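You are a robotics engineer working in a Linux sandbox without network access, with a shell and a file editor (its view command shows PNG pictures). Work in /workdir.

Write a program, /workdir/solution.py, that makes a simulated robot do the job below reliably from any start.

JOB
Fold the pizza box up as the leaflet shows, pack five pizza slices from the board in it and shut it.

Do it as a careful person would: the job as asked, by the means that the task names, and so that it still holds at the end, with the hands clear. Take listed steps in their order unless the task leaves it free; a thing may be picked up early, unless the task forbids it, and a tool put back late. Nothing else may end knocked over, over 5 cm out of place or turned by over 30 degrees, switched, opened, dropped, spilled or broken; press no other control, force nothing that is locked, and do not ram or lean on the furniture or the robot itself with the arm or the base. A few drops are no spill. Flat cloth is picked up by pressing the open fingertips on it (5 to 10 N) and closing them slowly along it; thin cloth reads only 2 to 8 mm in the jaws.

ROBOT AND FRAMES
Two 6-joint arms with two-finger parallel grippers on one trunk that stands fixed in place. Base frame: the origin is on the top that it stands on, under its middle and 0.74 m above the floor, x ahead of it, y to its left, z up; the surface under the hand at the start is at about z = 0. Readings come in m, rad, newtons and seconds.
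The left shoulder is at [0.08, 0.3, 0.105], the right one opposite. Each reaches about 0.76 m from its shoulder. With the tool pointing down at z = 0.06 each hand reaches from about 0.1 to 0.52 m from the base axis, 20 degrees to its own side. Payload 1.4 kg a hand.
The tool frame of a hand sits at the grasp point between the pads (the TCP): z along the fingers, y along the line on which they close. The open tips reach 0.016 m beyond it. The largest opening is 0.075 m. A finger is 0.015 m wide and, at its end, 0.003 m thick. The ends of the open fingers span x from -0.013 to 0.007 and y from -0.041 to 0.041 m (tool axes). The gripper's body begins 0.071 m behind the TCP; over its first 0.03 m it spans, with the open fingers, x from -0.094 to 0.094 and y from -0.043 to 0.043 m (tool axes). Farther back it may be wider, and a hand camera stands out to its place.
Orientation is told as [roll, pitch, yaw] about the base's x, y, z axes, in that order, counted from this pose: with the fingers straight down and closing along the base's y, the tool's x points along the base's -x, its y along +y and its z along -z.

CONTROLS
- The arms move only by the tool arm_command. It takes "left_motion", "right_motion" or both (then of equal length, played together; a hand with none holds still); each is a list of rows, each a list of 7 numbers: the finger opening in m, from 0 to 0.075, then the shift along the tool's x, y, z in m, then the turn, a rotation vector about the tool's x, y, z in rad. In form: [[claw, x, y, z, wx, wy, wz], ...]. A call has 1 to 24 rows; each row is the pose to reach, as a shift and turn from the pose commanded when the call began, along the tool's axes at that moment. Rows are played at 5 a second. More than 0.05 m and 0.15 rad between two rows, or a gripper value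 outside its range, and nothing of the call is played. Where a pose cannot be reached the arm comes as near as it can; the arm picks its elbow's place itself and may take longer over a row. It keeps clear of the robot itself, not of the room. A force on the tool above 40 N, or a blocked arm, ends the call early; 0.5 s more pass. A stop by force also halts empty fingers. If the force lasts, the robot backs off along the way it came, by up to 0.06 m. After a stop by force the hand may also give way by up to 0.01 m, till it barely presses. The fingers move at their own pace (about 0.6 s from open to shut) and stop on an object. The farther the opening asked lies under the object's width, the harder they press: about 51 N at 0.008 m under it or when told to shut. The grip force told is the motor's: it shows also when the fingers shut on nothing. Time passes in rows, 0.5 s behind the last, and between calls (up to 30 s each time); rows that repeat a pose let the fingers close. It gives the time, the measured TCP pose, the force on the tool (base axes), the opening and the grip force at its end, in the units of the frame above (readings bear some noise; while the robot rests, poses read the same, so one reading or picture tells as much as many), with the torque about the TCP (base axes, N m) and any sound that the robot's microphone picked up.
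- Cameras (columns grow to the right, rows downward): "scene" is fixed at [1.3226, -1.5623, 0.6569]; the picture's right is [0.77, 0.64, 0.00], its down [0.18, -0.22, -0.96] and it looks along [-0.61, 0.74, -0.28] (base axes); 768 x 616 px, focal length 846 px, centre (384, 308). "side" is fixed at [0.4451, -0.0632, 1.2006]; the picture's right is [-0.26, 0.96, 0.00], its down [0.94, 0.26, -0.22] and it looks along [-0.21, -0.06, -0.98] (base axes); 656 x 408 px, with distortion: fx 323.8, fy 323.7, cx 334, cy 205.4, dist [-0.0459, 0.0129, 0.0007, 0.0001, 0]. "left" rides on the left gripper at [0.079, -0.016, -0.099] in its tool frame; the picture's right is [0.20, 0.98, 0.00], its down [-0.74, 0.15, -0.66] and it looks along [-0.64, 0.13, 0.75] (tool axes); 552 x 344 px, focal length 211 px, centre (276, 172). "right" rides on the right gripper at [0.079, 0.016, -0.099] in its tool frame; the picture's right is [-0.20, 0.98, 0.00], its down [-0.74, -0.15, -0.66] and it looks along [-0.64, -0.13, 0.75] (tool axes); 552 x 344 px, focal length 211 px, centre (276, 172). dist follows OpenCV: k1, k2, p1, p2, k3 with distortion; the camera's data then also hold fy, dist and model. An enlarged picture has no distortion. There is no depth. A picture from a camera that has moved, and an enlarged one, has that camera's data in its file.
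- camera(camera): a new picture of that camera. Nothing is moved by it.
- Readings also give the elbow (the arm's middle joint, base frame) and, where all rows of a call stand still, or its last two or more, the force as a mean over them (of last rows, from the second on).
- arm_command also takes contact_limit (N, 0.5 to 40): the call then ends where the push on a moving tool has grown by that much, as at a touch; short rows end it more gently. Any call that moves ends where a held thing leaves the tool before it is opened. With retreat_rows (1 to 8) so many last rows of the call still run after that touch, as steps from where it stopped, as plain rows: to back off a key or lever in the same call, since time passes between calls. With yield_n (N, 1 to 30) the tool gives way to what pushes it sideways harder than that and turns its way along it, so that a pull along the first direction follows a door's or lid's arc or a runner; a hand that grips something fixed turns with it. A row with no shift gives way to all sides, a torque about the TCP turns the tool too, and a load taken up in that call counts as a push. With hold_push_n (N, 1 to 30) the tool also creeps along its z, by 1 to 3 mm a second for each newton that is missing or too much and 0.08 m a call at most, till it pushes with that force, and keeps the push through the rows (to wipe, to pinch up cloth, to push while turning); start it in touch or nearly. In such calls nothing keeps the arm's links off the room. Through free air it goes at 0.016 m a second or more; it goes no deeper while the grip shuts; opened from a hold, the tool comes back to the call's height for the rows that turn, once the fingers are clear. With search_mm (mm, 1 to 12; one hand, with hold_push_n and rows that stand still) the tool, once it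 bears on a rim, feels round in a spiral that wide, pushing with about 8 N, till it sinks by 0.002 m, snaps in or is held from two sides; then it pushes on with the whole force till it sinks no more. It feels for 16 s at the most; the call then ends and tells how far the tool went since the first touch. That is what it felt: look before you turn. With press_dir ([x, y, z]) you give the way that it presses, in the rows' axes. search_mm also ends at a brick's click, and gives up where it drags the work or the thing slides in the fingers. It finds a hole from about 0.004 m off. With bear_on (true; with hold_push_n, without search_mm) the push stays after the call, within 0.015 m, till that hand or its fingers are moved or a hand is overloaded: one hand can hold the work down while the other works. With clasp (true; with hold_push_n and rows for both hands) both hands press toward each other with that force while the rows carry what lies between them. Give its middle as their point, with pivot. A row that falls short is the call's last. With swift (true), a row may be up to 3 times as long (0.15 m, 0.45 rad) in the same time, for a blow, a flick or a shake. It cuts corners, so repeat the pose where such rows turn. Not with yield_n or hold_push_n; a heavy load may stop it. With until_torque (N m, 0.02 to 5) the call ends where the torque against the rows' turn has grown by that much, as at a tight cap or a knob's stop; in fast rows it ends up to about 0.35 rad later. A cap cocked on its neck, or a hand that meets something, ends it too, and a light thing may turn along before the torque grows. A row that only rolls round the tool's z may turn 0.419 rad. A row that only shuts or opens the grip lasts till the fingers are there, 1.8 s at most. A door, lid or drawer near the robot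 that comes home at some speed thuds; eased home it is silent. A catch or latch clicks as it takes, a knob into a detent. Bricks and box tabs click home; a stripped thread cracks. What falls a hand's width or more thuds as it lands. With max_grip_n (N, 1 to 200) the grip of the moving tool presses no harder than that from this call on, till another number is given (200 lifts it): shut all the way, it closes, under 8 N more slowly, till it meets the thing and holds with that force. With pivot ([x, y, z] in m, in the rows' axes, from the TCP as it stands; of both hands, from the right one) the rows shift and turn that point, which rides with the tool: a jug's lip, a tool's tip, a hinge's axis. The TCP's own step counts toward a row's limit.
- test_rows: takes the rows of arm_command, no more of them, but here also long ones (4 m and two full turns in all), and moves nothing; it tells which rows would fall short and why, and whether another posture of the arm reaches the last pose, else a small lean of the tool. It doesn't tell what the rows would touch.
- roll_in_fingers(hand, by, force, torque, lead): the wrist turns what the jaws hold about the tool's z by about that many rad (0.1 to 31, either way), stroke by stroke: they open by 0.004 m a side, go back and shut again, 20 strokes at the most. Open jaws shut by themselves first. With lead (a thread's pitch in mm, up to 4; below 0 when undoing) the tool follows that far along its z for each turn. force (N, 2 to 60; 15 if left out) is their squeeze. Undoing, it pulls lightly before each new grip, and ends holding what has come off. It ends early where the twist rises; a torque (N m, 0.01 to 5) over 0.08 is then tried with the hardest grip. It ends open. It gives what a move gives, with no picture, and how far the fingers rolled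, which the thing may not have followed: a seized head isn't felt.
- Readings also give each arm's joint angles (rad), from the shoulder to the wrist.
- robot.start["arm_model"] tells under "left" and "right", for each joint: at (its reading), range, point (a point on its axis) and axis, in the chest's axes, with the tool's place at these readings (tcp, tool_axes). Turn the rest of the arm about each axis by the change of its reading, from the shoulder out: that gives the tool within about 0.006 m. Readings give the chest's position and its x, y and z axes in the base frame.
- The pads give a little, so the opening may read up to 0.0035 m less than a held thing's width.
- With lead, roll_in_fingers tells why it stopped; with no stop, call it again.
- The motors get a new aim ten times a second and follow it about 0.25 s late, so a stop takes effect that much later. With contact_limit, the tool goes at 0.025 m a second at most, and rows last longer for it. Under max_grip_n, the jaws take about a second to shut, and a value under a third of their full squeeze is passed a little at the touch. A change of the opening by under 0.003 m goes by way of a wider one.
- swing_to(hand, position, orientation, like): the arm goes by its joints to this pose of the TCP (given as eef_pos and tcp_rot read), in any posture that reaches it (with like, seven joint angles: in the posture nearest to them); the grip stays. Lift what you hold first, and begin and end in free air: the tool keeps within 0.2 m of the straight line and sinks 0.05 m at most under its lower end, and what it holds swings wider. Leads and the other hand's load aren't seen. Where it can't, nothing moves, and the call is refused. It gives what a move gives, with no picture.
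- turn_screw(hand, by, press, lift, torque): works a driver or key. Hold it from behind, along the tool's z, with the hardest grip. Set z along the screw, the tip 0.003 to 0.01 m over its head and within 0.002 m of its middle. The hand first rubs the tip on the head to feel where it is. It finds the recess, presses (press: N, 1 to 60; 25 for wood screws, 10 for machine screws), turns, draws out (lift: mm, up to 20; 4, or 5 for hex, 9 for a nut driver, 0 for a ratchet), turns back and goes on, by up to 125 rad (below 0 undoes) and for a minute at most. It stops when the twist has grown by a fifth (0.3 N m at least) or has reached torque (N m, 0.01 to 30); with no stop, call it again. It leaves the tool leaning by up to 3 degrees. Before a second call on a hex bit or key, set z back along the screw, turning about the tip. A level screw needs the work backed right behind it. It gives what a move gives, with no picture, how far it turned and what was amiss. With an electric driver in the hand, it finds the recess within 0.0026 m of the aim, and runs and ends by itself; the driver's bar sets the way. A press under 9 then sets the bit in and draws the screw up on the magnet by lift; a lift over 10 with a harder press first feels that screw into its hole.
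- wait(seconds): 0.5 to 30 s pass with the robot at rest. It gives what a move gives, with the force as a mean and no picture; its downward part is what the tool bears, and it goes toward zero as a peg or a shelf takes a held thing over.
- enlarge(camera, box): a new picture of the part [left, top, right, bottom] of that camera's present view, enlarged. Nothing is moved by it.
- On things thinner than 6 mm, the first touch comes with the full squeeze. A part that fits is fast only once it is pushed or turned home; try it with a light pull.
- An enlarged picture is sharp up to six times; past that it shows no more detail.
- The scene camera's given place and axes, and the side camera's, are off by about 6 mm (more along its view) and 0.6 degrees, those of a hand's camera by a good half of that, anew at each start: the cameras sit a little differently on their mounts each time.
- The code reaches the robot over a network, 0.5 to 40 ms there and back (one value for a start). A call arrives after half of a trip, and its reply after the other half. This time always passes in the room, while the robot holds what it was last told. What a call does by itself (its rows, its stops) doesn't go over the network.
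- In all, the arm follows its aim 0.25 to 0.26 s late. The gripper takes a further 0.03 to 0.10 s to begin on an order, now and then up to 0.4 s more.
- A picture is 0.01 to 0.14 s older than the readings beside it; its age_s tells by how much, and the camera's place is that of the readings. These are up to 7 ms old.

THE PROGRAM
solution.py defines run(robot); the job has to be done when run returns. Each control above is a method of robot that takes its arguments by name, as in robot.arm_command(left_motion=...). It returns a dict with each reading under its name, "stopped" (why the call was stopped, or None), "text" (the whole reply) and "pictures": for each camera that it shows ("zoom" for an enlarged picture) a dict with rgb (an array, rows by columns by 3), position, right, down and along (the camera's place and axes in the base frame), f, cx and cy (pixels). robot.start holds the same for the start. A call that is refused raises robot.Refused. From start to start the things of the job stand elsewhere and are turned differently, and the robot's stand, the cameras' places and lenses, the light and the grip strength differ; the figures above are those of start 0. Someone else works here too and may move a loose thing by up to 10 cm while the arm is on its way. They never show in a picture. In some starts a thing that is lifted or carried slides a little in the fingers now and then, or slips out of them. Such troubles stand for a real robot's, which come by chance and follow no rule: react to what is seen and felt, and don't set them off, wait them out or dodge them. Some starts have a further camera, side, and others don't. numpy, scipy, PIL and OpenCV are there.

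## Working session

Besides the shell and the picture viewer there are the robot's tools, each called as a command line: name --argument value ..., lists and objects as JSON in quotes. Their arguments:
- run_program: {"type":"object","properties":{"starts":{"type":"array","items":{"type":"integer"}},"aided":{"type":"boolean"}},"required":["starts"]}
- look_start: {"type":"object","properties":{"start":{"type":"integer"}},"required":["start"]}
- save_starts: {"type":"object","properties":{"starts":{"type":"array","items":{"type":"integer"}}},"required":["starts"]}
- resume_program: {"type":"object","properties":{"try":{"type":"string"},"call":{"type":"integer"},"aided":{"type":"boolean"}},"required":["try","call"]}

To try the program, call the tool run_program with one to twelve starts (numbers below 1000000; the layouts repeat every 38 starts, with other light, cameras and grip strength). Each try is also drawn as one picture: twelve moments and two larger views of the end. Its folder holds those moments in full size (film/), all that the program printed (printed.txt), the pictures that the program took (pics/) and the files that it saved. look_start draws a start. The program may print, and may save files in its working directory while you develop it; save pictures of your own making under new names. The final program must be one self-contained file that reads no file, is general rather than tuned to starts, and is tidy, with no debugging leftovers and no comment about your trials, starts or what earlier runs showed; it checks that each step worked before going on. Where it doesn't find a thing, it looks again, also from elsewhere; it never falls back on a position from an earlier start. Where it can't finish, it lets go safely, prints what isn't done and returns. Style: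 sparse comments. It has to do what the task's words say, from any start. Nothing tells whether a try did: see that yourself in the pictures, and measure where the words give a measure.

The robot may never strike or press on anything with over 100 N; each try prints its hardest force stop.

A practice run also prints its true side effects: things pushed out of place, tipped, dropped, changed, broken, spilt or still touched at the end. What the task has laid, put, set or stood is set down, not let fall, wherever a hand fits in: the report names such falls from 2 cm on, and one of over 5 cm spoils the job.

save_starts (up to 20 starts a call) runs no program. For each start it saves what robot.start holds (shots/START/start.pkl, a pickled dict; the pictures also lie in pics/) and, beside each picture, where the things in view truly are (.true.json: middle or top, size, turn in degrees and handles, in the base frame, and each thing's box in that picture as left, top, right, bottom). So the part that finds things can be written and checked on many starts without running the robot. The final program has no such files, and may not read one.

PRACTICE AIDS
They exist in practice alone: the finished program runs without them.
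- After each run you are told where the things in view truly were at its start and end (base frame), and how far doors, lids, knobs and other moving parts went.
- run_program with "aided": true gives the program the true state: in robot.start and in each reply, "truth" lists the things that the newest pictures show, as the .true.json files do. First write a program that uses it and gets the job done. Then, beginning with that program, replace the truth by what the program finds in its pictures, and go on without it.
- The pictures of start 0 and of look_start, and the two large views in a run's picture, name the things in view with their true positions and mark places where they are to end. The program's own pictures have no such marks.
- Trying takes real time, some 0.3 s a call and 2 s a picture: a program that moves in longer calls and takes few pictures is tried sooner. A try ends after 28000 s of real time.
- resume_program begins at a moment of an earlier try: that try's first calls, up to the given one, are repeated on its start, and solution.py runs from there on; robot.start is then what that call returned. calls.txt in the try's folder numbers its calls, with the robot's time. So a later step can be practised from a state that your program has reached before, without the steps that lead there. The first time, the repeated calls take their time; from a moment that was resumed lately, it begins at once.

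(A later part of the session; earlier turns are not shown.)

```bash
cd /workdir; wc -l src/*.py; cat src/ops.py
```

```text
    31 src/body.py
    82 src/card.py
    10 src/dbg.py
   264 src/dev.py
    19 src/e17.py
    25 src/e18.py
    11 src/e19.py
    30 src/e20.py
    85 src/geom.py
    85 src/jobs.py
    96 src/kin.py
   311 src/ops.py
    52 src/packer.py
   397 src/plan.py
   156 src/rig.py
    47 src/sight.py
    35 src/site.py
   105 src/space.py
   324 src/world.py
  2165 total


# The ways to work the card, all in the box's frame. Angles are in degrees here.
WIDTH = {'side': 0.0492, 'wing': 0.0411, 'flap': 0.0413, 'inner': 0.0537}
PLACES = {'side': (0, -0.04, 0.04), 'wing': (-0.215, -0.235, -0.195), 'flap': (0, -0.04, 0.04, -0.08, 0.08),
          'inner': (0, -0.035, 0.035, -0.07, 0.07)}


def kind(name):
    return name.rstrip('+-')


def sign(name):
    return -1 if name[-1] == '-' else 1


def frames_at(angles):
    return panel_frames({name: rad(a) for name, a in angles.items()})


def span(a, b, step):
    return np.linspace(a, b, 2 + int(abs(b - a) / step))


def toward(angle):
    return vec(math.cos(rad(angle)), 0, math.sin(rad(angle)))


def behind(edge, spot, normal):
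    """Where a fingertip has to be to bear on a panel at the spot, or with its pad on the panel's edge."""
    return spot - max(0, (spot - edge) @ normal) * normal


class Move:
    """Steps played in one go, which leave these angles. With feel, a touch-down; with alone, the other hand lets go first.
    The move `again` follows up to three times, till the readings pass the test."""

    def __init__(self, *steps, feel=None, alone=False, leaves=None, till=None, again=None, **options):
        self.steps, self.feel, self.alone, self.leaves, self.options = steps, feel, alone, leaves or {}, options
        self.till, self.again = till, again


class Way:
    """One way to do a job: its moves, what speaks against it, the spots that need the table under them, and the card's sweep."""

    def __init__(self, *moves, cost=0.0, ground=(), sweep=(), hands=HANDS, pitch=None):
        self.hands, self.pitch = hands, pitch
        self.moves, self.cost, self.ground, self.sweep = moves, cost, np.reshape(ground, (-1, 3)), np.reshape(sweep, (-1, 4))
        self.steps = [s for m in moves for s in m.steps]
        self.Ts = np.array([s.T for s in self.steps])
        self.spans = np.array([s.span for s in self.steps])
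        self.held = sum(len(m.steps) for m in itertools.takewhile(lambda m: not m.alone, moves))


class Crease:
    """A place on a crease that lies on the table, with one fingertip inside of it and one outside."""

    def __init__(self, name, s, flip):
        panel = PANELS['rim' if name == 'inner' else name]
        self.along, self.out = panel['axis'], np.cross(Z, panel['axis'])
        self.point = panel['point'] * (1, 1, 0) + s * np.abs(self.along)
        self.width, self.flip = WIDTH[kind(name)], flip

    def step(self, inside, roll, width, jaw=None, press=0, lift=0.0, push=0):
        anchor = self.point - inside * self.out + (THICK + lift) * Z
        R = turn(self.along, rad(roll)) @ axes(-Z, self.flip * self.out)
        return Step(tip_pose(anchor, R, -self.flip * width / 2), width if jaw is None else jaw, -press * Z - push * self.out, anchor, width)

    def across(self, inside, roll, bite):
        s = min(0.99, (inside * math.sin(rad(roll)) + bite) / self.width)
        return inside * math.cos(rad(roll)) + self.width * math.sqrt(1 - s * s)


def lever(name, s, flip, rest, top=48):
    """One fingertip pins the card inside the crease; the other squeezes the panel's edge and rolls it up."""
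    c = Crease(name, s, flip)
    bite = 0.0 if rest < 6 else c.width * math.sin(rad(rest))
    inside = min(OPT.get('inside', 0.028), 0.067 - c.width * math.cos(rad(rest)))
    first = 0 if bite else -3
    push, slow = OPT.get('push', 6), OPT.get('slow', 8) * (not bite)

    def rolled(roll, press, push=0):
        return c.step(inside, roll, c.across(inside, roll, bite), 0, press, 0.003 * math.sin(rad(max(0, roll))), push)

    last = c.across(inside, top, bite)
    return Way(Move(c.step(inside, first, OPEN, lift=0.02 + bite)),
               Move(c.step(inside, first, OPEN), feel=(0, -flip * OPEN / 2, TIP)),
               Move(rolled(first, 8, push / 2), pace=0.003, rest=2, max_grip_n=7),
               Move(*[rolled(first + k, 20, push) for k in range(slow + 1)],
                    *[rolled(r, 22 - r / 6, push * (1 - r / top)) for r in np.linspace(first + slow, top, 8)[1:]],
                    max_grip_n=OPT.get('grip', 12), rest=1),
               Move(c.step(inside, top, last, OPEN, 3), c.step(inside, top - 10, OPEN, lift=0.004), c.step(inside, 15, OPEN, lift=0.01),
                    c.step(0.01, 0, OPEN, lift=0.06)),
               ground=[c.point - inside * c.out, c.point + c.width * c.out])


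def press_over(name, s, flip, rest, top, roll):
    """One fingertip pins the card; the other presses a raised panel nearly flat, so that it springs back to upright."""
    c = Crease(name, s, flip)
    inside = min(c.width - 0.006, 0.067 - c.width * math.cos(rad(rest)))
    most = min(top, roll + deg(math.acos((OPT.get('spare', 0.0) - inside * math.cos(rad(roll))) / c.width)))
    bite = c.width * math.sin(rad(rest))
    first, last = c.across(inside, roll, bite), inside * math.sin(rad(most)) / math.sin(rad(most - roll)) + 0.001

    def at(r, width, press):
        return c.step(inside, r, width, press=press, lift=0.003 * math.sin(rad(r)))

    return Way(Move(c.step(inside, 0, OPEN, lift=0.02 + bite)),
               Move(c.step(inside, 0, OPEN), feel=(0, -flip * OPEN / 2, TIP)),
               Move(at(0, c.across(inside, 0, bite), 12), *[at(r, c.across(inside, r, bite), 18 - r / 8) for r in span(0, roll, 7)[1:]],
                    *[at(roll, w, 12) for w in span(first, last, 0.005)[1:]], max_grip_n=OPT.get('crush', 25), rest=8),
               Move(*[at(roll * (1 - k), last + k * (0.066 - last), 6) for k in np.linspace(0, 1, 10)[1:]],
                    c.step(inside - 0.008, 0, OPEN, lift=0.005), c.step(inside - 0.008, 0, OPEN, lift=c.width + 0.012),
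                    leaves={name: sprung(most - 14)}),
               cost=(top - most) / 20 + roll / 100, ground=[c.point - inside * c.out])


def sprung(angle):
    """Where a crease comes to rest after it was bent this far."""
    return 0.59 * (angle - 15)


FINGER_EDGE = np.vstack([np.linspace((x0, 0, 0), (x1, 0, -0.048), 25) for x0, x1 in ((0.0065, 0.007), (-0.004, -0.052))])


def tuck(name, flip, pitch, side, now, top):
    """The inner finger sweeps an ear round. Then the jaws squeeze it against its side wall, so that it springs back to square."""
    end, out = np.sign(PANELS[name]['point'][0]), sign(name)
    R = turn(Y, rad(pitch)) @ axes(-Z, flip * out * Y)
    edge = FINGER_EDGE @ R.T
    lead = (-end * edge[edge[:, 2] < 0.019, 0]).max()
    arm, hinge = 0.03, 0.1265 + 0.042 * math.cos(rad(side))

    def at(ahead, pad, width, lift=0.0):
        return Step(tip_pose(vec(end * (0.0758 + ahead + lead), out * pad, 0.028 + lift), R, -flip * width / 2), width)

    def sweep(e, lift=0.0):
        c, s = math.cos(rad(e)), math.sin(rad(e))
        return at(arm * c + 0.0015 * s, hinge - arm * s + np.interp(e, (70, 110), (0.008, -0.001)), np.interp(e, (0, 60), (0.02, 0.056)), lift)

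    jaw = THICK + arm * math.tan(rad(180 - top))
    past, first = at(-arm, hinge - 0.022, 0.056), min(now, 75) - 25
    squeeze = [at(-arm, hinge - 0.022 + k * (0.15 - jaw - hinge), 0.056 + k * (jaw - 0.056)) for k in np.linspace(0, 1, 7)[1:]]
    return Way(Move(sweep(first, 0.036)),
               Move(sweep(first), *map(sweep, span(first, 125, 14)[1:]), past, pace=0.015, rest=1, max_grip_n=OPT.get('nip', 15)),
               Move(*squeeze, rest=7, leaves={name: top}),
               Move(*squeeze[-3::-2], past, *map(sweep, (120, 100, 80, 62)), sweep(62, 0.036), pace=0.018, leaves={name: sprung(top)}),
               cost=abs(pitch) / 50 + 25 * (lead - 0.007))


def wall_spot(front, curl, reach, s):
    """A spot on the outside of the inner wall."""
    bend = min(0.85 * curl, 45 + curl / 4)
    return apply(frames_at({'front': front, 'rim': bend, 'inner': curl - bend})['inner'], (0.1348 + reach, s, 0))


def raise_front(s, flip, front, curl, tilt):
    """The shut fingers scoop the inner wall's edge up. Once the front wall's crease is broken, they slide down and push that wall."""
    R = axes(toward(270 - tilt), flip * toward(-tilt))

    def step(tip, push=0, up=0):
        return Step(tip_pose(tip, R, -flip * 0.003), 0, -push * X + up * Z)

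    def face(f):
        return apply(frames_at({'front': f})['front'], (0.116, s, 0))

    edge, top, fresh = wall_spot(front, curl, 0.047, s), OPT.get('top', 66), front < 9
    start = vec(edge[0] + 0.014, s, 0.006 * math.sin(rad(tilt)))
    under = start - 0.017 * X + 0.001 * Z - edge
    tips = [wall_spot(front + k * (35 + 6 * fresh - front), curl + k * max(0, 35 - curl), 0.047, s) + under for k in np.linspace(0, 1, 9)]
    moves = [Move(step(start + 0.04 * toward(90 - tilt) + 0.02 * Z)),
             Move(step(start), feel=(0, flip * 0.003, TIP)),
             Move(step(start + 0.001 * Z), *[step(tip, OPT.get('scoop', 5), 4 - k / 2) for k, tip in enumerate(tips)], pace=0.01, rest=3 * fresh)]
    if fresh:
        moves += [Move(step(tips[-1] + 0.02 * X), step(tips[-1] + 0.06 * X + 0.01 * Z), pace=0.015, leaves={'front': 19})]
    else:
        moves += [Move(*[step(face(f), 7) for f in span(50, top, 8)], pace=0.012, rest=8),
                  Move(*[step(face(f), (f - 35) / 6) for f in span(top, 35, 12)[1:]], step(face(35) + 0.035 * X),
                       step(face(35) + 0.055 * X + 0.065 * Z), pace=0.02, leaves={'front': 37})]
    return Way(*moves, cost=(30 - tilt) / 30, ground=[vec(0.07, s, 0), start])


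def lock_front(s, flip, front, curl, tilt):
    """The leading fingertip pushes the front wall against the held side and rides the inner wall over and down.
    Then the jaws pinch both walls and work the tabs over the floor till they click."""
    def step(tip, tilt, width, push=0, press=0, jaw=None):
        R = axes(toward(270 - tilt), flip * toward(-tilt))
        return Step(tip_pose(tip, R, -flip * width / 2), width if jaw is None else jaw, -push * X - press * Z, tip, width)

    def spot(f, c):
        root, tip = wall_spot(f, c, 0, s), wall_spot(f, c, np.interp(c, (100, 135), (0.03, OPT.get('reach', 0.04))), s)
        return root + (tip - root) * (min(1, (0.077 - root[2]) / (tip[2] - root[2])) if tip[2] > 0.077 else 1)

    def pushing(f, off=0.0):
        lean = np.interp(f, (60, 88), (tilt, 0))
        tip = behind(wall_spot(f, curl, 0.048, s), spot(f, curl), toward(193 - lean)) + (0.003 + off) * X
        return step(tip, lean, wide, 0 if off else np.interp(f, (front, 90), (1, shove)))

    def folding(c):
        tip, lean = spot(90, c) + np.interp(c, (60, 90), (0.002, 0)) * X, np.interp(c, (110, 150), (0, -OPT.get('lean', 5)))
        width = min(wide, np.interp(c, (80, 100, 130), (0.06, 0.02, 0)) + (vec(0.0805, s, 0.052) - tip) @ toward(-lean))
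        return step(tip, lean, width, np.interp(c, (60, 120), (shove, 3)), np.interp(c, (curl, 60, 120, 160), (2, 10, 10, 4)))

    def pinch(lean=0, press=0):
        return step(home, lean, 0.01, 2, press, 0)

    wide, shove = 0.056, OPT.get('shove', 5)
    front, curl = min(front - 12, 55), min(curl, 55)
    start, home = pushing(front, 0.022), spot(90, 180)
    sweep = [(*wall_spot(90, c, 0.05, v), 0.006) for c in range(0, 180, 15) for v in (-0.12, -0.1, 0.1, 0.12)]
    rock = Move(*[pinch(a) for a in (-15, -15, 5, 5, -15, -15, 5, 5, 0)], rest=1)
    down = [folding(c) for c in span(100, 135, 6)[1:]]
    return Way(Move(Step(shifted(start.T, 0.04 * Z), wide)),
               Move(start, rest=1),
               Move(*map(pushing, span(front, 90, 6)), pace=0.008, rest=2, max_grip_n=200),
               Move(*map(folding, span(curl + 5, 75, 6)), pace=0.005, rest=1),
               Move(*map(folding, (80, 84, 88, 92, 92, 80, 80, 88, 96, 96, 84, 84, 92, 96, 100)), pace=0.005, rest=2),
               Move(*down, rest=1, again=Move(*map(folding, (120, 105, 90, 76, 76, 76, 84, 92, 92, 80, 80, 88, 96, 100, 100)), *down, rest=1),
                    till=lambda reply, hand: reply[hand + '_force'][2] < 18),
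               Move(*map(folding, span(135, 160, 7)[1:]), rest=1),
               Move(pinch(-OPT.get('lean', 5)), rest=5),
               Move(*rock.steps, rest=1, again=Move(pinch(press=12), pinch(press=12), *rock.steps, rest=1),
                    till=lambda reply, hand: reply['clicks'] >= 2),
               Move(pinch(), *[step(home - 0.012 * X + z * Z, 0, 0.034) for z in (0, 0, 0, 0.06)]),
               cost=(20 - tilt) / 30 + abs(s) * 5, ground=[vec(0.07, s, 0)], sweep=sweep)


# Where each slice is lowered across the box, and where it then shoves its neighbours to make room for the last one.
BERTHS = [(0.075,), (0.018, 0.0455), (-0.075,), (-0.018, 0.0035, -0.0455), (0.002,)]
PITCHES = (0, 15, -15, 28, -28)


def slice_grip(pitch, flip):
    return tip_pose(vec(0, 0, 0.009), axes(-Z, flip * X) @ turn(Y, rad(pitch)))


def lay_slice(berth, pitch, flip, hands):
    def at(v, lift, jaw=0.0, width=0.038):
        return Step(pose((-0.003, v, THICK + lift), turn(Z, math.pi / 2)) @ slice_grip(pitch, flip), jaw, span=max(jaw, width))

    path, last = BERTHS[berth], berth == len(BERTHS) - 1
    loose = 0.047 if last else 0.051
    return Way(Move(at(path[0], 0.07)),
               Move(at(path[0], 0.028), rest=1),
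               Move(*[at(path[0] + d, 0.013) for d in (0, 0.008, 0.008, -0.008, -0.008, 0) * last],
                    *[at(v, 0.002) for v in path for _ in range(2)], at(path[-1], 0), pace=0.008, rest=1),
               Move(*[at(path[-1], 0, loose)] * 3, at(path[-1], 0.03, loose), at(path[-1], 0.07, loose), pace=0.015),
               cost=abs(pitch) / 40, ground=[vec(0, path[0], 0)], hands=hands, pitch=pitch)


def lid_angles(total):
    back = min(0.88 * total, 87)
    return {'back': back, 'lid': total - back}


@functools.cache
def lid_sweep(top):
    points = []
    for total in span(0, top, 10):
        frames = frames_at({**lid_angles(total), 'flap': 75, 'wing+': 85, 'wing-': 85})
        points += [apply(frames[n], np.insert(MARK_XY[MARK_PANEL == NAMES.index(n)][::4], 2, 0, 1)) for n in ('lid', 'flap', 'wing+', 'wing-')]
    return np.insert(np.vstack(points), 3, 0.008, 1)


def raise_lid(wing, flip, first, top, pitches):
    """Pinches a wing lightly, so that it can turn in the fingers, and raises the back wall and the lid by it."""
    def at(total, jaw=0, back=0.0):
        pin = apply(frames_at({**lid_angles(total), wing: 88})[wing], (-0.213, sign(wing) * 0.15, THICK / 2))
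        up = toward(90 - np.interp(total, (0, top), pitches))
        return Step(tip_pose(pin + (back - 0.009) * up, axes(-up, flip * Y)), jaw)

    rest = max(first, 0.5 * (top - 25))
    return Way(Move(at(first, 0.04, 0.04)),
               Move(at(first, 0.04), rest=1),
               Move(at(first), rest=3, max_grip_n=15),
               Move(*map(at, span(first, top, 6)[1:]), rest=10, leaves=lid_angles(top)),
               Move(*map(at, span(top, rest, 8)[1:]), at(rest, 0.036), at(rest, 0.036), at(rest, 0.036, 0.05), leaves=lid_angles(rest)),
               cost=(85 - top) / 25 + abs(pitches[0]) / 100, sweep=lid_sweep(top))


def shut_lid(s, flip, first, tilts, lean):
    """The rear finger swings the lid over; the front finger steers the flap in behind the front wall."""
    def lid_spot(total, reach):
        return apply(frames_at(lid_angles(total))['lid'], (-0.1282 - reach, s, 0))

    def step(rear, tilt, width=OPEN, force=(0, 0, 0)):
        R = turn(X, -flip * rad(lean)) @ turn(Y, -rad(tilt)) @ axes(-Z, flip * X)
        return Step(tip_pose(rear, R, -flip * width / 2), width, force, rear)

    def pushing(total, force=2, off=0.0):
        tilt = np.interp(total, (40, 100, 150), (tilts[0], tilts[1], 0))
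        rear = behind(lid_spot(total, 0.1495), lid_spot(total, np.interp(total, (60, 95), (0.123, 0.1))), toward(tilt))
        rear -= np.interp(total, (0, 60), (0.012, 0)) * Z
        return step(rear + max(0, 0.004 - rear[2]) * Z - off * X, tilt, force=force * toward(90 - total))

    def steering(total, front, height):
        rear = lid_spot(total, 0.1)
        d = vec(front, s, height) - rear
        return step(rear, deg(math.atan2(d[2], d[0])), np.linalg.norm(d), (-2, 0, -2))

    near, top = pushing(first, 0, 0.02), lid_spot(181, 0.1)
    return Way(Move(Step(shifted(near.T, -0.05 * near.T[:3, 2]), OPEN)),
               Move(near, rest=1),
               Move(*map(pushing, span(first, 118, 6)), pace=0.02, leaves=lid_angles(118)),
               Move(*map(pushing, span(118, 155, 6)[1:]), pace=0.015, alone=True),
               Move(steering(157, 0.085, 0.07), steering(159, 0.072, 0.066), steering(160, 0.061, 0.066), pace=0.005, rest=2),
               Move(steering(165, 0.061, 0.061), steering(169, 0.064, 0.059), pace=0.004, rest=1),
               Move(step(lid_spot(170, 0.1), 0, force=-3 * Z), step(top, 0, force=-8 * Z), pace=0.004, rest=OPT.get('stay', 25)),
               Move(step(top + 0.012 * Z, 0), pace=0.003, rest=2),
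               Move(step(top + 0.05 * Z, 0), leaves=lid_angles(180)),
               cost=abs(lean) / 40 + abs(s) * 10 + (25 - tilts[0]) / 40, sweep=lid_sweep(118))
```

```bash
cd /workdir; cat src/rig.py src/jobs.py src/packer.py src/e18.py src/site.py
```

```text
STIFFNESS = vec(200, 220, 220, 12, 11, 10)
OPEN = 0.075


class Snag(Exception):
    """A move that did not go as planned."""


def other(hand):
    return HANDS[1 - HANDS.index(hand)]


def tip_pose(point, R, side=0.0):
    """The tool pose that puts the fingertips' middle (or the spot `side` along the tool's y) at the point."""
    return pose(point - R @ vec(0, side, TIP), R)


class Step:
    """One aim of a hand: true tool pose, opening asked, a force to exert at a point, and the opening expected."""

    def __init__(self, T, jaw, force=(0, 0, 0), at=None, span=None):
        self.T, self.jaw, self.span = T, jaw, jaw if span is None else span
        self.at = apply(T, (0, 0, TIP)) if at is None else at
        self.wrench = np.r_[force, np.cross(self.at - T[:3, 3], force)]

    def placed(self, frame):
        return Step(frame @ self.T, self.jaw, frame[:3, :3] @ self.wrench[:3], apply(frame, self.at), self.span)


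class Rig:
    """Moves the hands in true coordinates, allowing for the arms' errors and softness."""

    def __init__(self, robot):
        self.robot, self.now = robot, robot.start
        self.lenses = {name: View(name, picture, None) for name, picture in robot.start['pictures'].items()}
        self.fixed = [name for name in self.lenses if name not in HANDS]
        self.world = World(robot.start)
        self.command, self.aim, self.synced = {}, {}, {}
        self.carrying, self.clicks = None, 0
        for hand in HANDS:
            self.rebase(hand, min(OPEN, self.now[hand + '_width']))

    def call(self, name, **args):
        reply = getattr(self.robot, name)(**args)
        if 'left_eef_pos' in reply:
            self.clicks += sum(line.count('click') for line in reply['text'].splitlines() if line.startswith('heard'))
            self.now = dict(reply, clicks=self.clicks)
        return reply

    def tool(self, hand):
        return self.world.tool(hand, self.now)

    def width(self, hand):
        return self.now[hand + '_width']

    def posture(self, hand, T=None):
        return self.world.chain[hand].joints([self.aim[hand].T if T is None else T])[0][0]

    def balls(self, hand):
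        return arm_balls(self.world.chain[hand], self.posture(hand), self.width(hand))

    def rebase(self, hand, jaw):
        self.command[hand], self.aim[hand], self.synced[hand] = read_pose(self.now, hand), Step(self.tool(hand), jaw), False

    def motor_poses(self, hand, steps):
        chain = self.world.chain[hand]
        out = []
        for step, q in zip(steps, self.world.motor_joints(hand, [s.T for s in steps])):
            if step.wrench.any():
                q = q + chain.jacobian(q).T @ step.wrench / STIFFNESS
            out.append(chain.forward(np.clip(q, chain.range[:, 0] + 0.03, chain.range[:, 1] - 0.03)))
        return out

    def between(self, hand, steps, pace, twist):
        """Fills in rows between the steps, so that none is longer than pace (m) and twist (rad)."""
        out, a = [], self.aim[hand]
        for b in steps:
            jaw = a.jaw if abs(b.jaw - a.jaw) < 0.0032 and b.jaw > 0 else b.jaw
            d, angle = gap(a.T, b.T)
            n = max(1, math.ceil(max(d / pace, angle / twist, np.abs(b.wrench - a.wrench)[:3].max() / 5) - 0.01))
            for s in np.arange(1, n + 1) / n:
                out.append(Step(blend(a.T, b.T, s), jaw))
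                out[-1].wrench = a.wrench + s * (b.wrench - a.wrench)
            a = out[-1]
        return out

    def move(self, hand, *steps, pace=0.03, twist=0.145, rest=0, **options):
        rows = self.between(hand, steps, pace, twist)
        rows += rows[-1:] * rest
        todo = list(zip(self.motor_poses(hand, rows), rows))
        while todo:
            part, last = [], self.command[hand]
            while todo and len(part) < 24:
                T, row = todo[0]
                d, angle = gap(last, T)
                n = math.ceil(max(d / 0.049, angle / 0.149))
                last = blend(last, T, 1 / n) if n > 1 else todo.pop(0)[0]
                part.append((last, row))
            shifts = [inv(self.command[hand]) @ T for T, _ in part]
            motion = [[float(np.clip(row.jaw, 0, OPEN)), *D[:3, 3].tolist(), *rotvec(D[:3, :3]).tolist()]
                      for D, (_, row) in zip(shifts, part)]
            reply = self.call('arm_command', **{hand + '_motion': motion}, **options)
            self.command[hand], self.aim[hand] = part[-1]
            slip = re.search(r'row (\d+).*held thing left', reply['stopped'] or '')
            if slip and self.carrying != hand:
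                todo = part[int(slip[1]):] + todo
                self.command = {h: read_pose(self.now, h) for h in HANDS}
            elif reply['stopped'] or any('out of reach' in key for key in reply):
                for h in HANDS if reply['stopped'] else [hand]:
                    self.rebase(h, self.aim[h].jaw)
                raise Snag(reply['stopped'] or 'out of reach')

    def swing(self, hand, T):
        M = self.motor_poses(hand, [Step(T, 0)])[0]
        like = np.insert(self.posture(hand, M), 2, 0).tolist()
        orientation = Rotation.from_matrix(M[:3, :3] @ DOWN).as_euler('xyz').tolist()
        try:
            reply = self.call('swing_to', hand=hand, position=M[:3, 3].tolist(), orientation=orientation, like=like)
        except self.robot.Refused:
            return
        if reply['stopped']:
            self.rebase(hand, self.aim[hand].jaw)
            raise Snag(reply['stopped'])
        self.command[hand], self.aim[hand], self.synced[hand] = M, Step(T, self.aim[hand].jaw), True

    def feel(self, hand, step, spot, height, stay=0):
        """Touches down with this spot of the tool on something of known height. Gives the error that remains."""
        self.move(hand, Step(shifted(step.T, 0.006 * Z), step.jaw), rest=1)
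        free = self.now[hand + '_force'][2]
        for dz in np.arange(0, -0.022, -0.003):
            self.move(hand, Step(shifted(step.T, dz * Z), step.jaw, -7 * Z), pace=0.004, rest=1)
            push = self.now[hand + '_force'][2] - free
            if push > 3.5:
                break
        else:
            raise Snag('nothing under the finger')
        height -= 0.00015 * push
        self.world.felt(hand, self.now, spot, height, 0.0007)
        here = self.tool(hand)
        self.aim[hand] = Step(here, step.jaw, -7 * Z)
        for force in (10, 14, 18, 22):
            if self.now[hand + '_force'][2] - free < stay:
                self.move(hand, Step(here, step.jaw, -force * Z), rest=1)
        return apply(here, spot)[2] - height

    def view(self, camera, around=None, half=0.3):
        if around is None:
            return View(camera, self.call('camera', camera=camera)['pictures'][camera], self.now)
        whole = self.lenses[camera]
        centre, depth = whole.project(self.world.eye(whole), np.asarray(around, float))
        size = np.minimum(whole.size, whole.size / whole.size[0] * 2 * half * whole.f / depth)
        corner = np.clip(centre - size / 2, 0, whole.size - size)
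        box = [int(a) for a in (*corner, *(corner + size))]
        return View(camera, self.call('enlarge', camera=camera, box=box)['pictures']['zoom'], self.now)

OPT = {}


BASE_SPOTS = [(u, v) for u in (-0.045, 0, 0.04) for v in (-0.07, 0, 0.07)]
FLAT_SPOTS = BASE_SPOTS + [(u, v) for u in (-0.18, -0.105, 0.105, 0.155) for v in (-0.06, 0, 0.06)]


def crease_ways(make, name, *options):
    return lambda: [make(name, s, flip, *args) for s in PLACES[kind(name)] for flip in (1, -1) for args in options]


def ear_ways(name, side, now, top):
    return lambda: [tuck(name, flip, pitch, side, now, top) for flip in (1, -1) for pitch in (0, 20, -20)]


def front_ways(make, tilts, *args):
    return lambda: [make(s, flip, *args, tilt) for s in PLACES['inner'] for flip in (1, -1) for tilt in tilts]


def slice_ways(berth, picks):
    return lambda: [lay_slice(berth, pitch, flip, hands) for pitch in PITCHES for flip in (1, -1)
                    for hands in [[hand for hand in HANDS if (hand, pitch) in picks]] if hands]


def lid_ways(now):
    return lambda: [raise_lid(wing, flip, now, top, pitches) for wing in ('wing+', 'wing-') for flip, top, pitches in (
        (1, 85, (0, 45)), (1, 85, (20, 45)), (1, 65, (0, 25)), (1, 65, (-15, 25)), (1, 65, (20, 25)), (-1, 65, (0, 50)), (-1, 65, (20, 50)))]


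def shut_ways(now):
    return lambda: [shut_lid(s, flip, now, tilts, lean) for s in (0, 0.05, -0.05) for flip in (1, -1) for tilts in ((25, 25), (25, 0), (12, 0))
                    for lean in (0, 25)]


def coming_jobs(angles, picks=()):
    """What is left to do, in the leaflet's order, with the angles that each job is expected to meet."""
    a, jobs = dict(angles), []

    def add(name, rank, make, busy, hold=None, **after):
        jobs.append(Job(name, rank, a, after, make, busy, hold))
        a.update(after)

    def raise_panel(name, rank, busy, enough, top):
        if a[name] < 27:
            add(('pry', name), rank, crease_ways(lever, name, (a[name],)), busy, **{name: 38})
        if a[name] < enough:
            add(('press', name), rank, crease_ways(press_over, name, *[(a[name], top, roll) for roll in (32, 40, 48)]), busy, **{name: 85})

    if a['front'] < 80 or a['rim'] + a['inner'] < 165:
        wall = ['front', 'rim', 'inner', 'ear+', 'ear-']
        for s in '+-':
            if max(a['ear' + s], a['heel' + s]) < 25:
                raise_panel('side' + s, 0, [n + s for n in ('side', 'ear', 'heel')], *OPT.get('side', (78, 168)))
        for name in ('ear+', 'ear-', 'heel+', 'heel-'):
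            busy = [n + name[-1] for n in ('side', kind(name))]
            enough, top = OPT.get(kind(name), {'ear': (66, 158), 'heel': (84, 170)}[kind(name)])
            if a[name] < enough:
                add(('tuck', name), 1, ear_ways(name, a['side' + name[-1]], a[name], top + 5 * (a[name] > 60)), busy, FLAT_SPOTS, **{name: 87})
        if a['front'] < 26:
            if a['front'] < 5 and a['rim'] + a['inner'] < OPT.get('curl', 17):
                add(('pry', 'inner'), 2, crease_ways(lever, 'inner', (a['rim'] + a['inner'],)), wall[:3], rim=22)
            add(('raise', 'front'), 3, front_ways(raise_front, (30, 20), a['front'], a['rim'] + a['inner']), wall, BASE_SPOTS, front=38, rim=25)
        add(('lock', 'front'), 3, front_ways(lock_front, (20, 8), a['front'], a['rim'] + a['inner']), wall, 'side',
            **dict.fromkeys(wall + ['side+', 'side-'], 90))
    if a['lid'] < 30:
        for name in ('wing+', 'wing-'):
            raise_panel(name, 4, [name], *OPT.get('wing', (78, 170)))
        raise_panel('flap', 4, ['flap'], *OPT.get('flap', (70, 165)))
    top = ['back', 'lid', 'flap', 'wing+', 'wing-']
    if a['back'] + a['lid'] < 12:
        add(('raise', 'lid'), 5, lid_ways(a['back'] + a['lid']), top, BASE_SPOTS, back=25)
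    for berth, pick in enumerate(picks, len(BERTHS) - len(picks)):
        jobs.append(Job((f'pack{berth}', 'slice'), 6, a, {}, slice_ways(berth, pick), picks=pick))
    if a['back'] + a['lid'] < 172:
        add(('shut', 'lid'), 7, shut_ways(a['back'] + a['lid']), top + ['front', 'rim', 'inner'], 'wall', back=90, lid=90)
    return jobs


def ready_jobs(jobs):
    first = {}
    for job in jobs:
        if job.rank == jobs[0].rank:
            first.setdefault(job.name[1], job)
    return list(first.values())


EYE, GAZE = vec(0.079, 0, -0.099), vec(-0.31, 0, 0.95)
SIGHTS = [(roll, turn(Y, -rad(lean)) @ turn(X, rad(side)) @ turn(Z, rad(roll)) @ DOWN)
          for roll in range(-100, 101, 25) for lean in (-15, 0, 12, 24, 36) for side in (-20, 0, 20)]


class Packer(Hands):
    """Looks, decides what is to do next, does it, and looks again."""

    def peer(self, hand, target, distance, roll=0, tilt=20):
        """Takes the hand's camera to where it sees the target past the fingers, and gives its picture, or None."""
        w, chain = self.world, self.world.chain[hand]
        facing = turn(Z, math.atan2(*(target[:2] - chain.base)[::-1]))
        options = [(abs(r - roll) / 60 + abs(deg(math.acos(-(R @ GAZE)[2])) - tilt) / 40 + 3 * (k - 1),
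                    pose(target - facing @ R @ (k * distance * GAZE + EYE), facing @ R)) for r, R in SIGHTS for k in (1, 1.25, 1.5)]
        cost, Ts = (np.array(a) for a in zip(*options))
        q, room = w.reach(hand, Ts)
        things = Space([TABLE_SLAB] + card_slabs(w.box(), w.folds()) + self.site.slabs(), POST_BALLS)
        for i in [i for i in np.argsort(cost) if room[i] > 0.15][:25]:
            balls = arm_balls(chain, q[i], OPEN)
            free = things.clearance(balls)
            if free.min() > 0.003 and free[:len(HAND_BALLS)].min() > 0.03:
                self.make_room(other(hand), balls)
                if self.route(hand, Step(Ts[i], OPEN)):
                    self.travel(hand, Step(Ts[i], OPEN))
                    return self.view(hand)

    def survey(self):
        views = [self.view(camera, (0.3, y, 0), 0.4) for camera in self.fixed for y in (0.22, -0.22)]
        for hand, s in zip(HANDS, (1, -1)):
            views += [self.peer(hand, vec(x, s * y, 0), 0.38, s * roll, 30) for x, y, roll in ((0.4, 0.5, 50), (0.42, 0.24, 0), (0.3, 0.05, -75))]
        return [view for view in views if view]

    def calibration_views(self, hand):
        box, base = self.world.box(), self.world.chain[hand].base
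        spots = apply(box, [(u, v, 0) for u in (-0.13, 0.08) for v in (-0.09, 0.09)])
        spots = spots[np.argsort(np.abs(np.linalg.norm(spots[:, :2] - base, axis=1) - 0.3))]
        for spot, roll, tilt in zip(spots[[0, 1, 0, 2]], (0, 75, -75, 0), (20, 25, 25, 42)):
            view = self.peer(hand, spot, 0.21, roll, tilt)
            if view:
                yield view

    def recover(self):
        """Opens both hands and backs them off the work."""
        for hand in sorted(HANDS, key=lambda h: h == self.holding):
            T, jaw = self.tool(hand), min(OPEN, self.width(hand) + 0.02)
            if self.space(hand).clearance(self.balls(hand))[:FINGERS].min() < 0.012:
                self.rebase(hand, jaw)
                with contextlib.suppress(Snag):
                    self.move(hand, Step(T, jaw), Step(T, jaw), Step(shifted(T, -0.035 * T[:3, 2] + 0.025 * Z), jaw), max_grip_n=200)
        self.holding = self.carrying = None


def run(robot):
    note(robot.start)
    variant('e24', [dict(), dict(wing=(60, 130), flap=(55, 125), side=(78, 176), side_view=1), dict(wing=(70, 150), flap=(66, 145), ear=(66, 150), spare=0.003),
                    dict(side=(80, 172), heel=(84, 175), stay=60, side_view=1)])
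    g = Packer(robot)
    w = g.world
    g.site = Site(np.eye(4), vec(1, 1), flat_pose(9, 9, 0), [])
    g.job_name = ('survey', '')
    try:
        views = [View(c, p, robot.start) for c, p in robot.start['pictures'].items()]
        g.survey()
        g.view('side')
        g.site = true_site()
        g.site.table, g.site.half = find_table(w, views, g.site.board)
        w.put_box(true_box())
        g.job_name = ('calibrate', '')
        for h in sorted(HANDS, key=lambda h: np.linalg.norm(w.chain[h].base - w.x[:2])):
            for v in g.calibration_views(h):
                log('cal', h, round(w.fit([v]), 2), (w.x[:2] - true_box()[:2, 3]) * 1e3, w.x[w.part[h]][:3] * 1e3)
        SNAP.update(['shut', 'pack4'])
        work(g, None, 70)
    finally:
        dump(g)


BOARD = vec(0.1175, 0.15, 0.012)
FEET = [(flat_pose(0.06, y, 0), vec(0.042, 0.102, 0.05)) for y in (0.3, -0.3)] + [(np.eye(4), vec(0.055, 0.055, 0.07))]
SLICE = vec(0.021, 0.0525, 0.02)


def outside(frame, half, xy):
    """The distance of points from a rectangle on the table; below zero inside it."""
    d = np.abs((xy[..., :2] - frame[:2, 3]) @ frame[:2, :2]) - half[:2]
    return np.linalg.norm(np.maximum(d, 0), axis=-1) + np.minimum(d.max(-1), 0)


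class Site:
    """The table and what stands on it besides the box."""

    def __init__(self, table, half, board, slices):
        self.table, self.half, self.board, self.slices = table, half, board, slices

    def slabs(self):
        return [(self.board, BOARD * (-1, -1, 0), BOARD)] + [(T, SLICE * (-1, -1, 0), SLICE) for T in self.slices] + [
            (foot, half * (-1, -1, 0), half) for foot, half in FEET[:2]]

    def support(self, xy):
        return -outside(self.table, self.half, xy)

    def room(self, xy, height):
        """The free distance around points of the card that are at this height."""
        free = outside(self.board, BOARD, xy) if height < 0.05 else np.ones(len(xy))
        behind = xy[:, 0] - 0.08 + np.maximum(0, 0.42 - np.abs(xy[:, 1]))
        free = np.minimum(free, behind)
        if height > 0.0045:
            for foot, half in FEET:
                free = np.minimum(free, outside(foot, half, xy))
        return free
```

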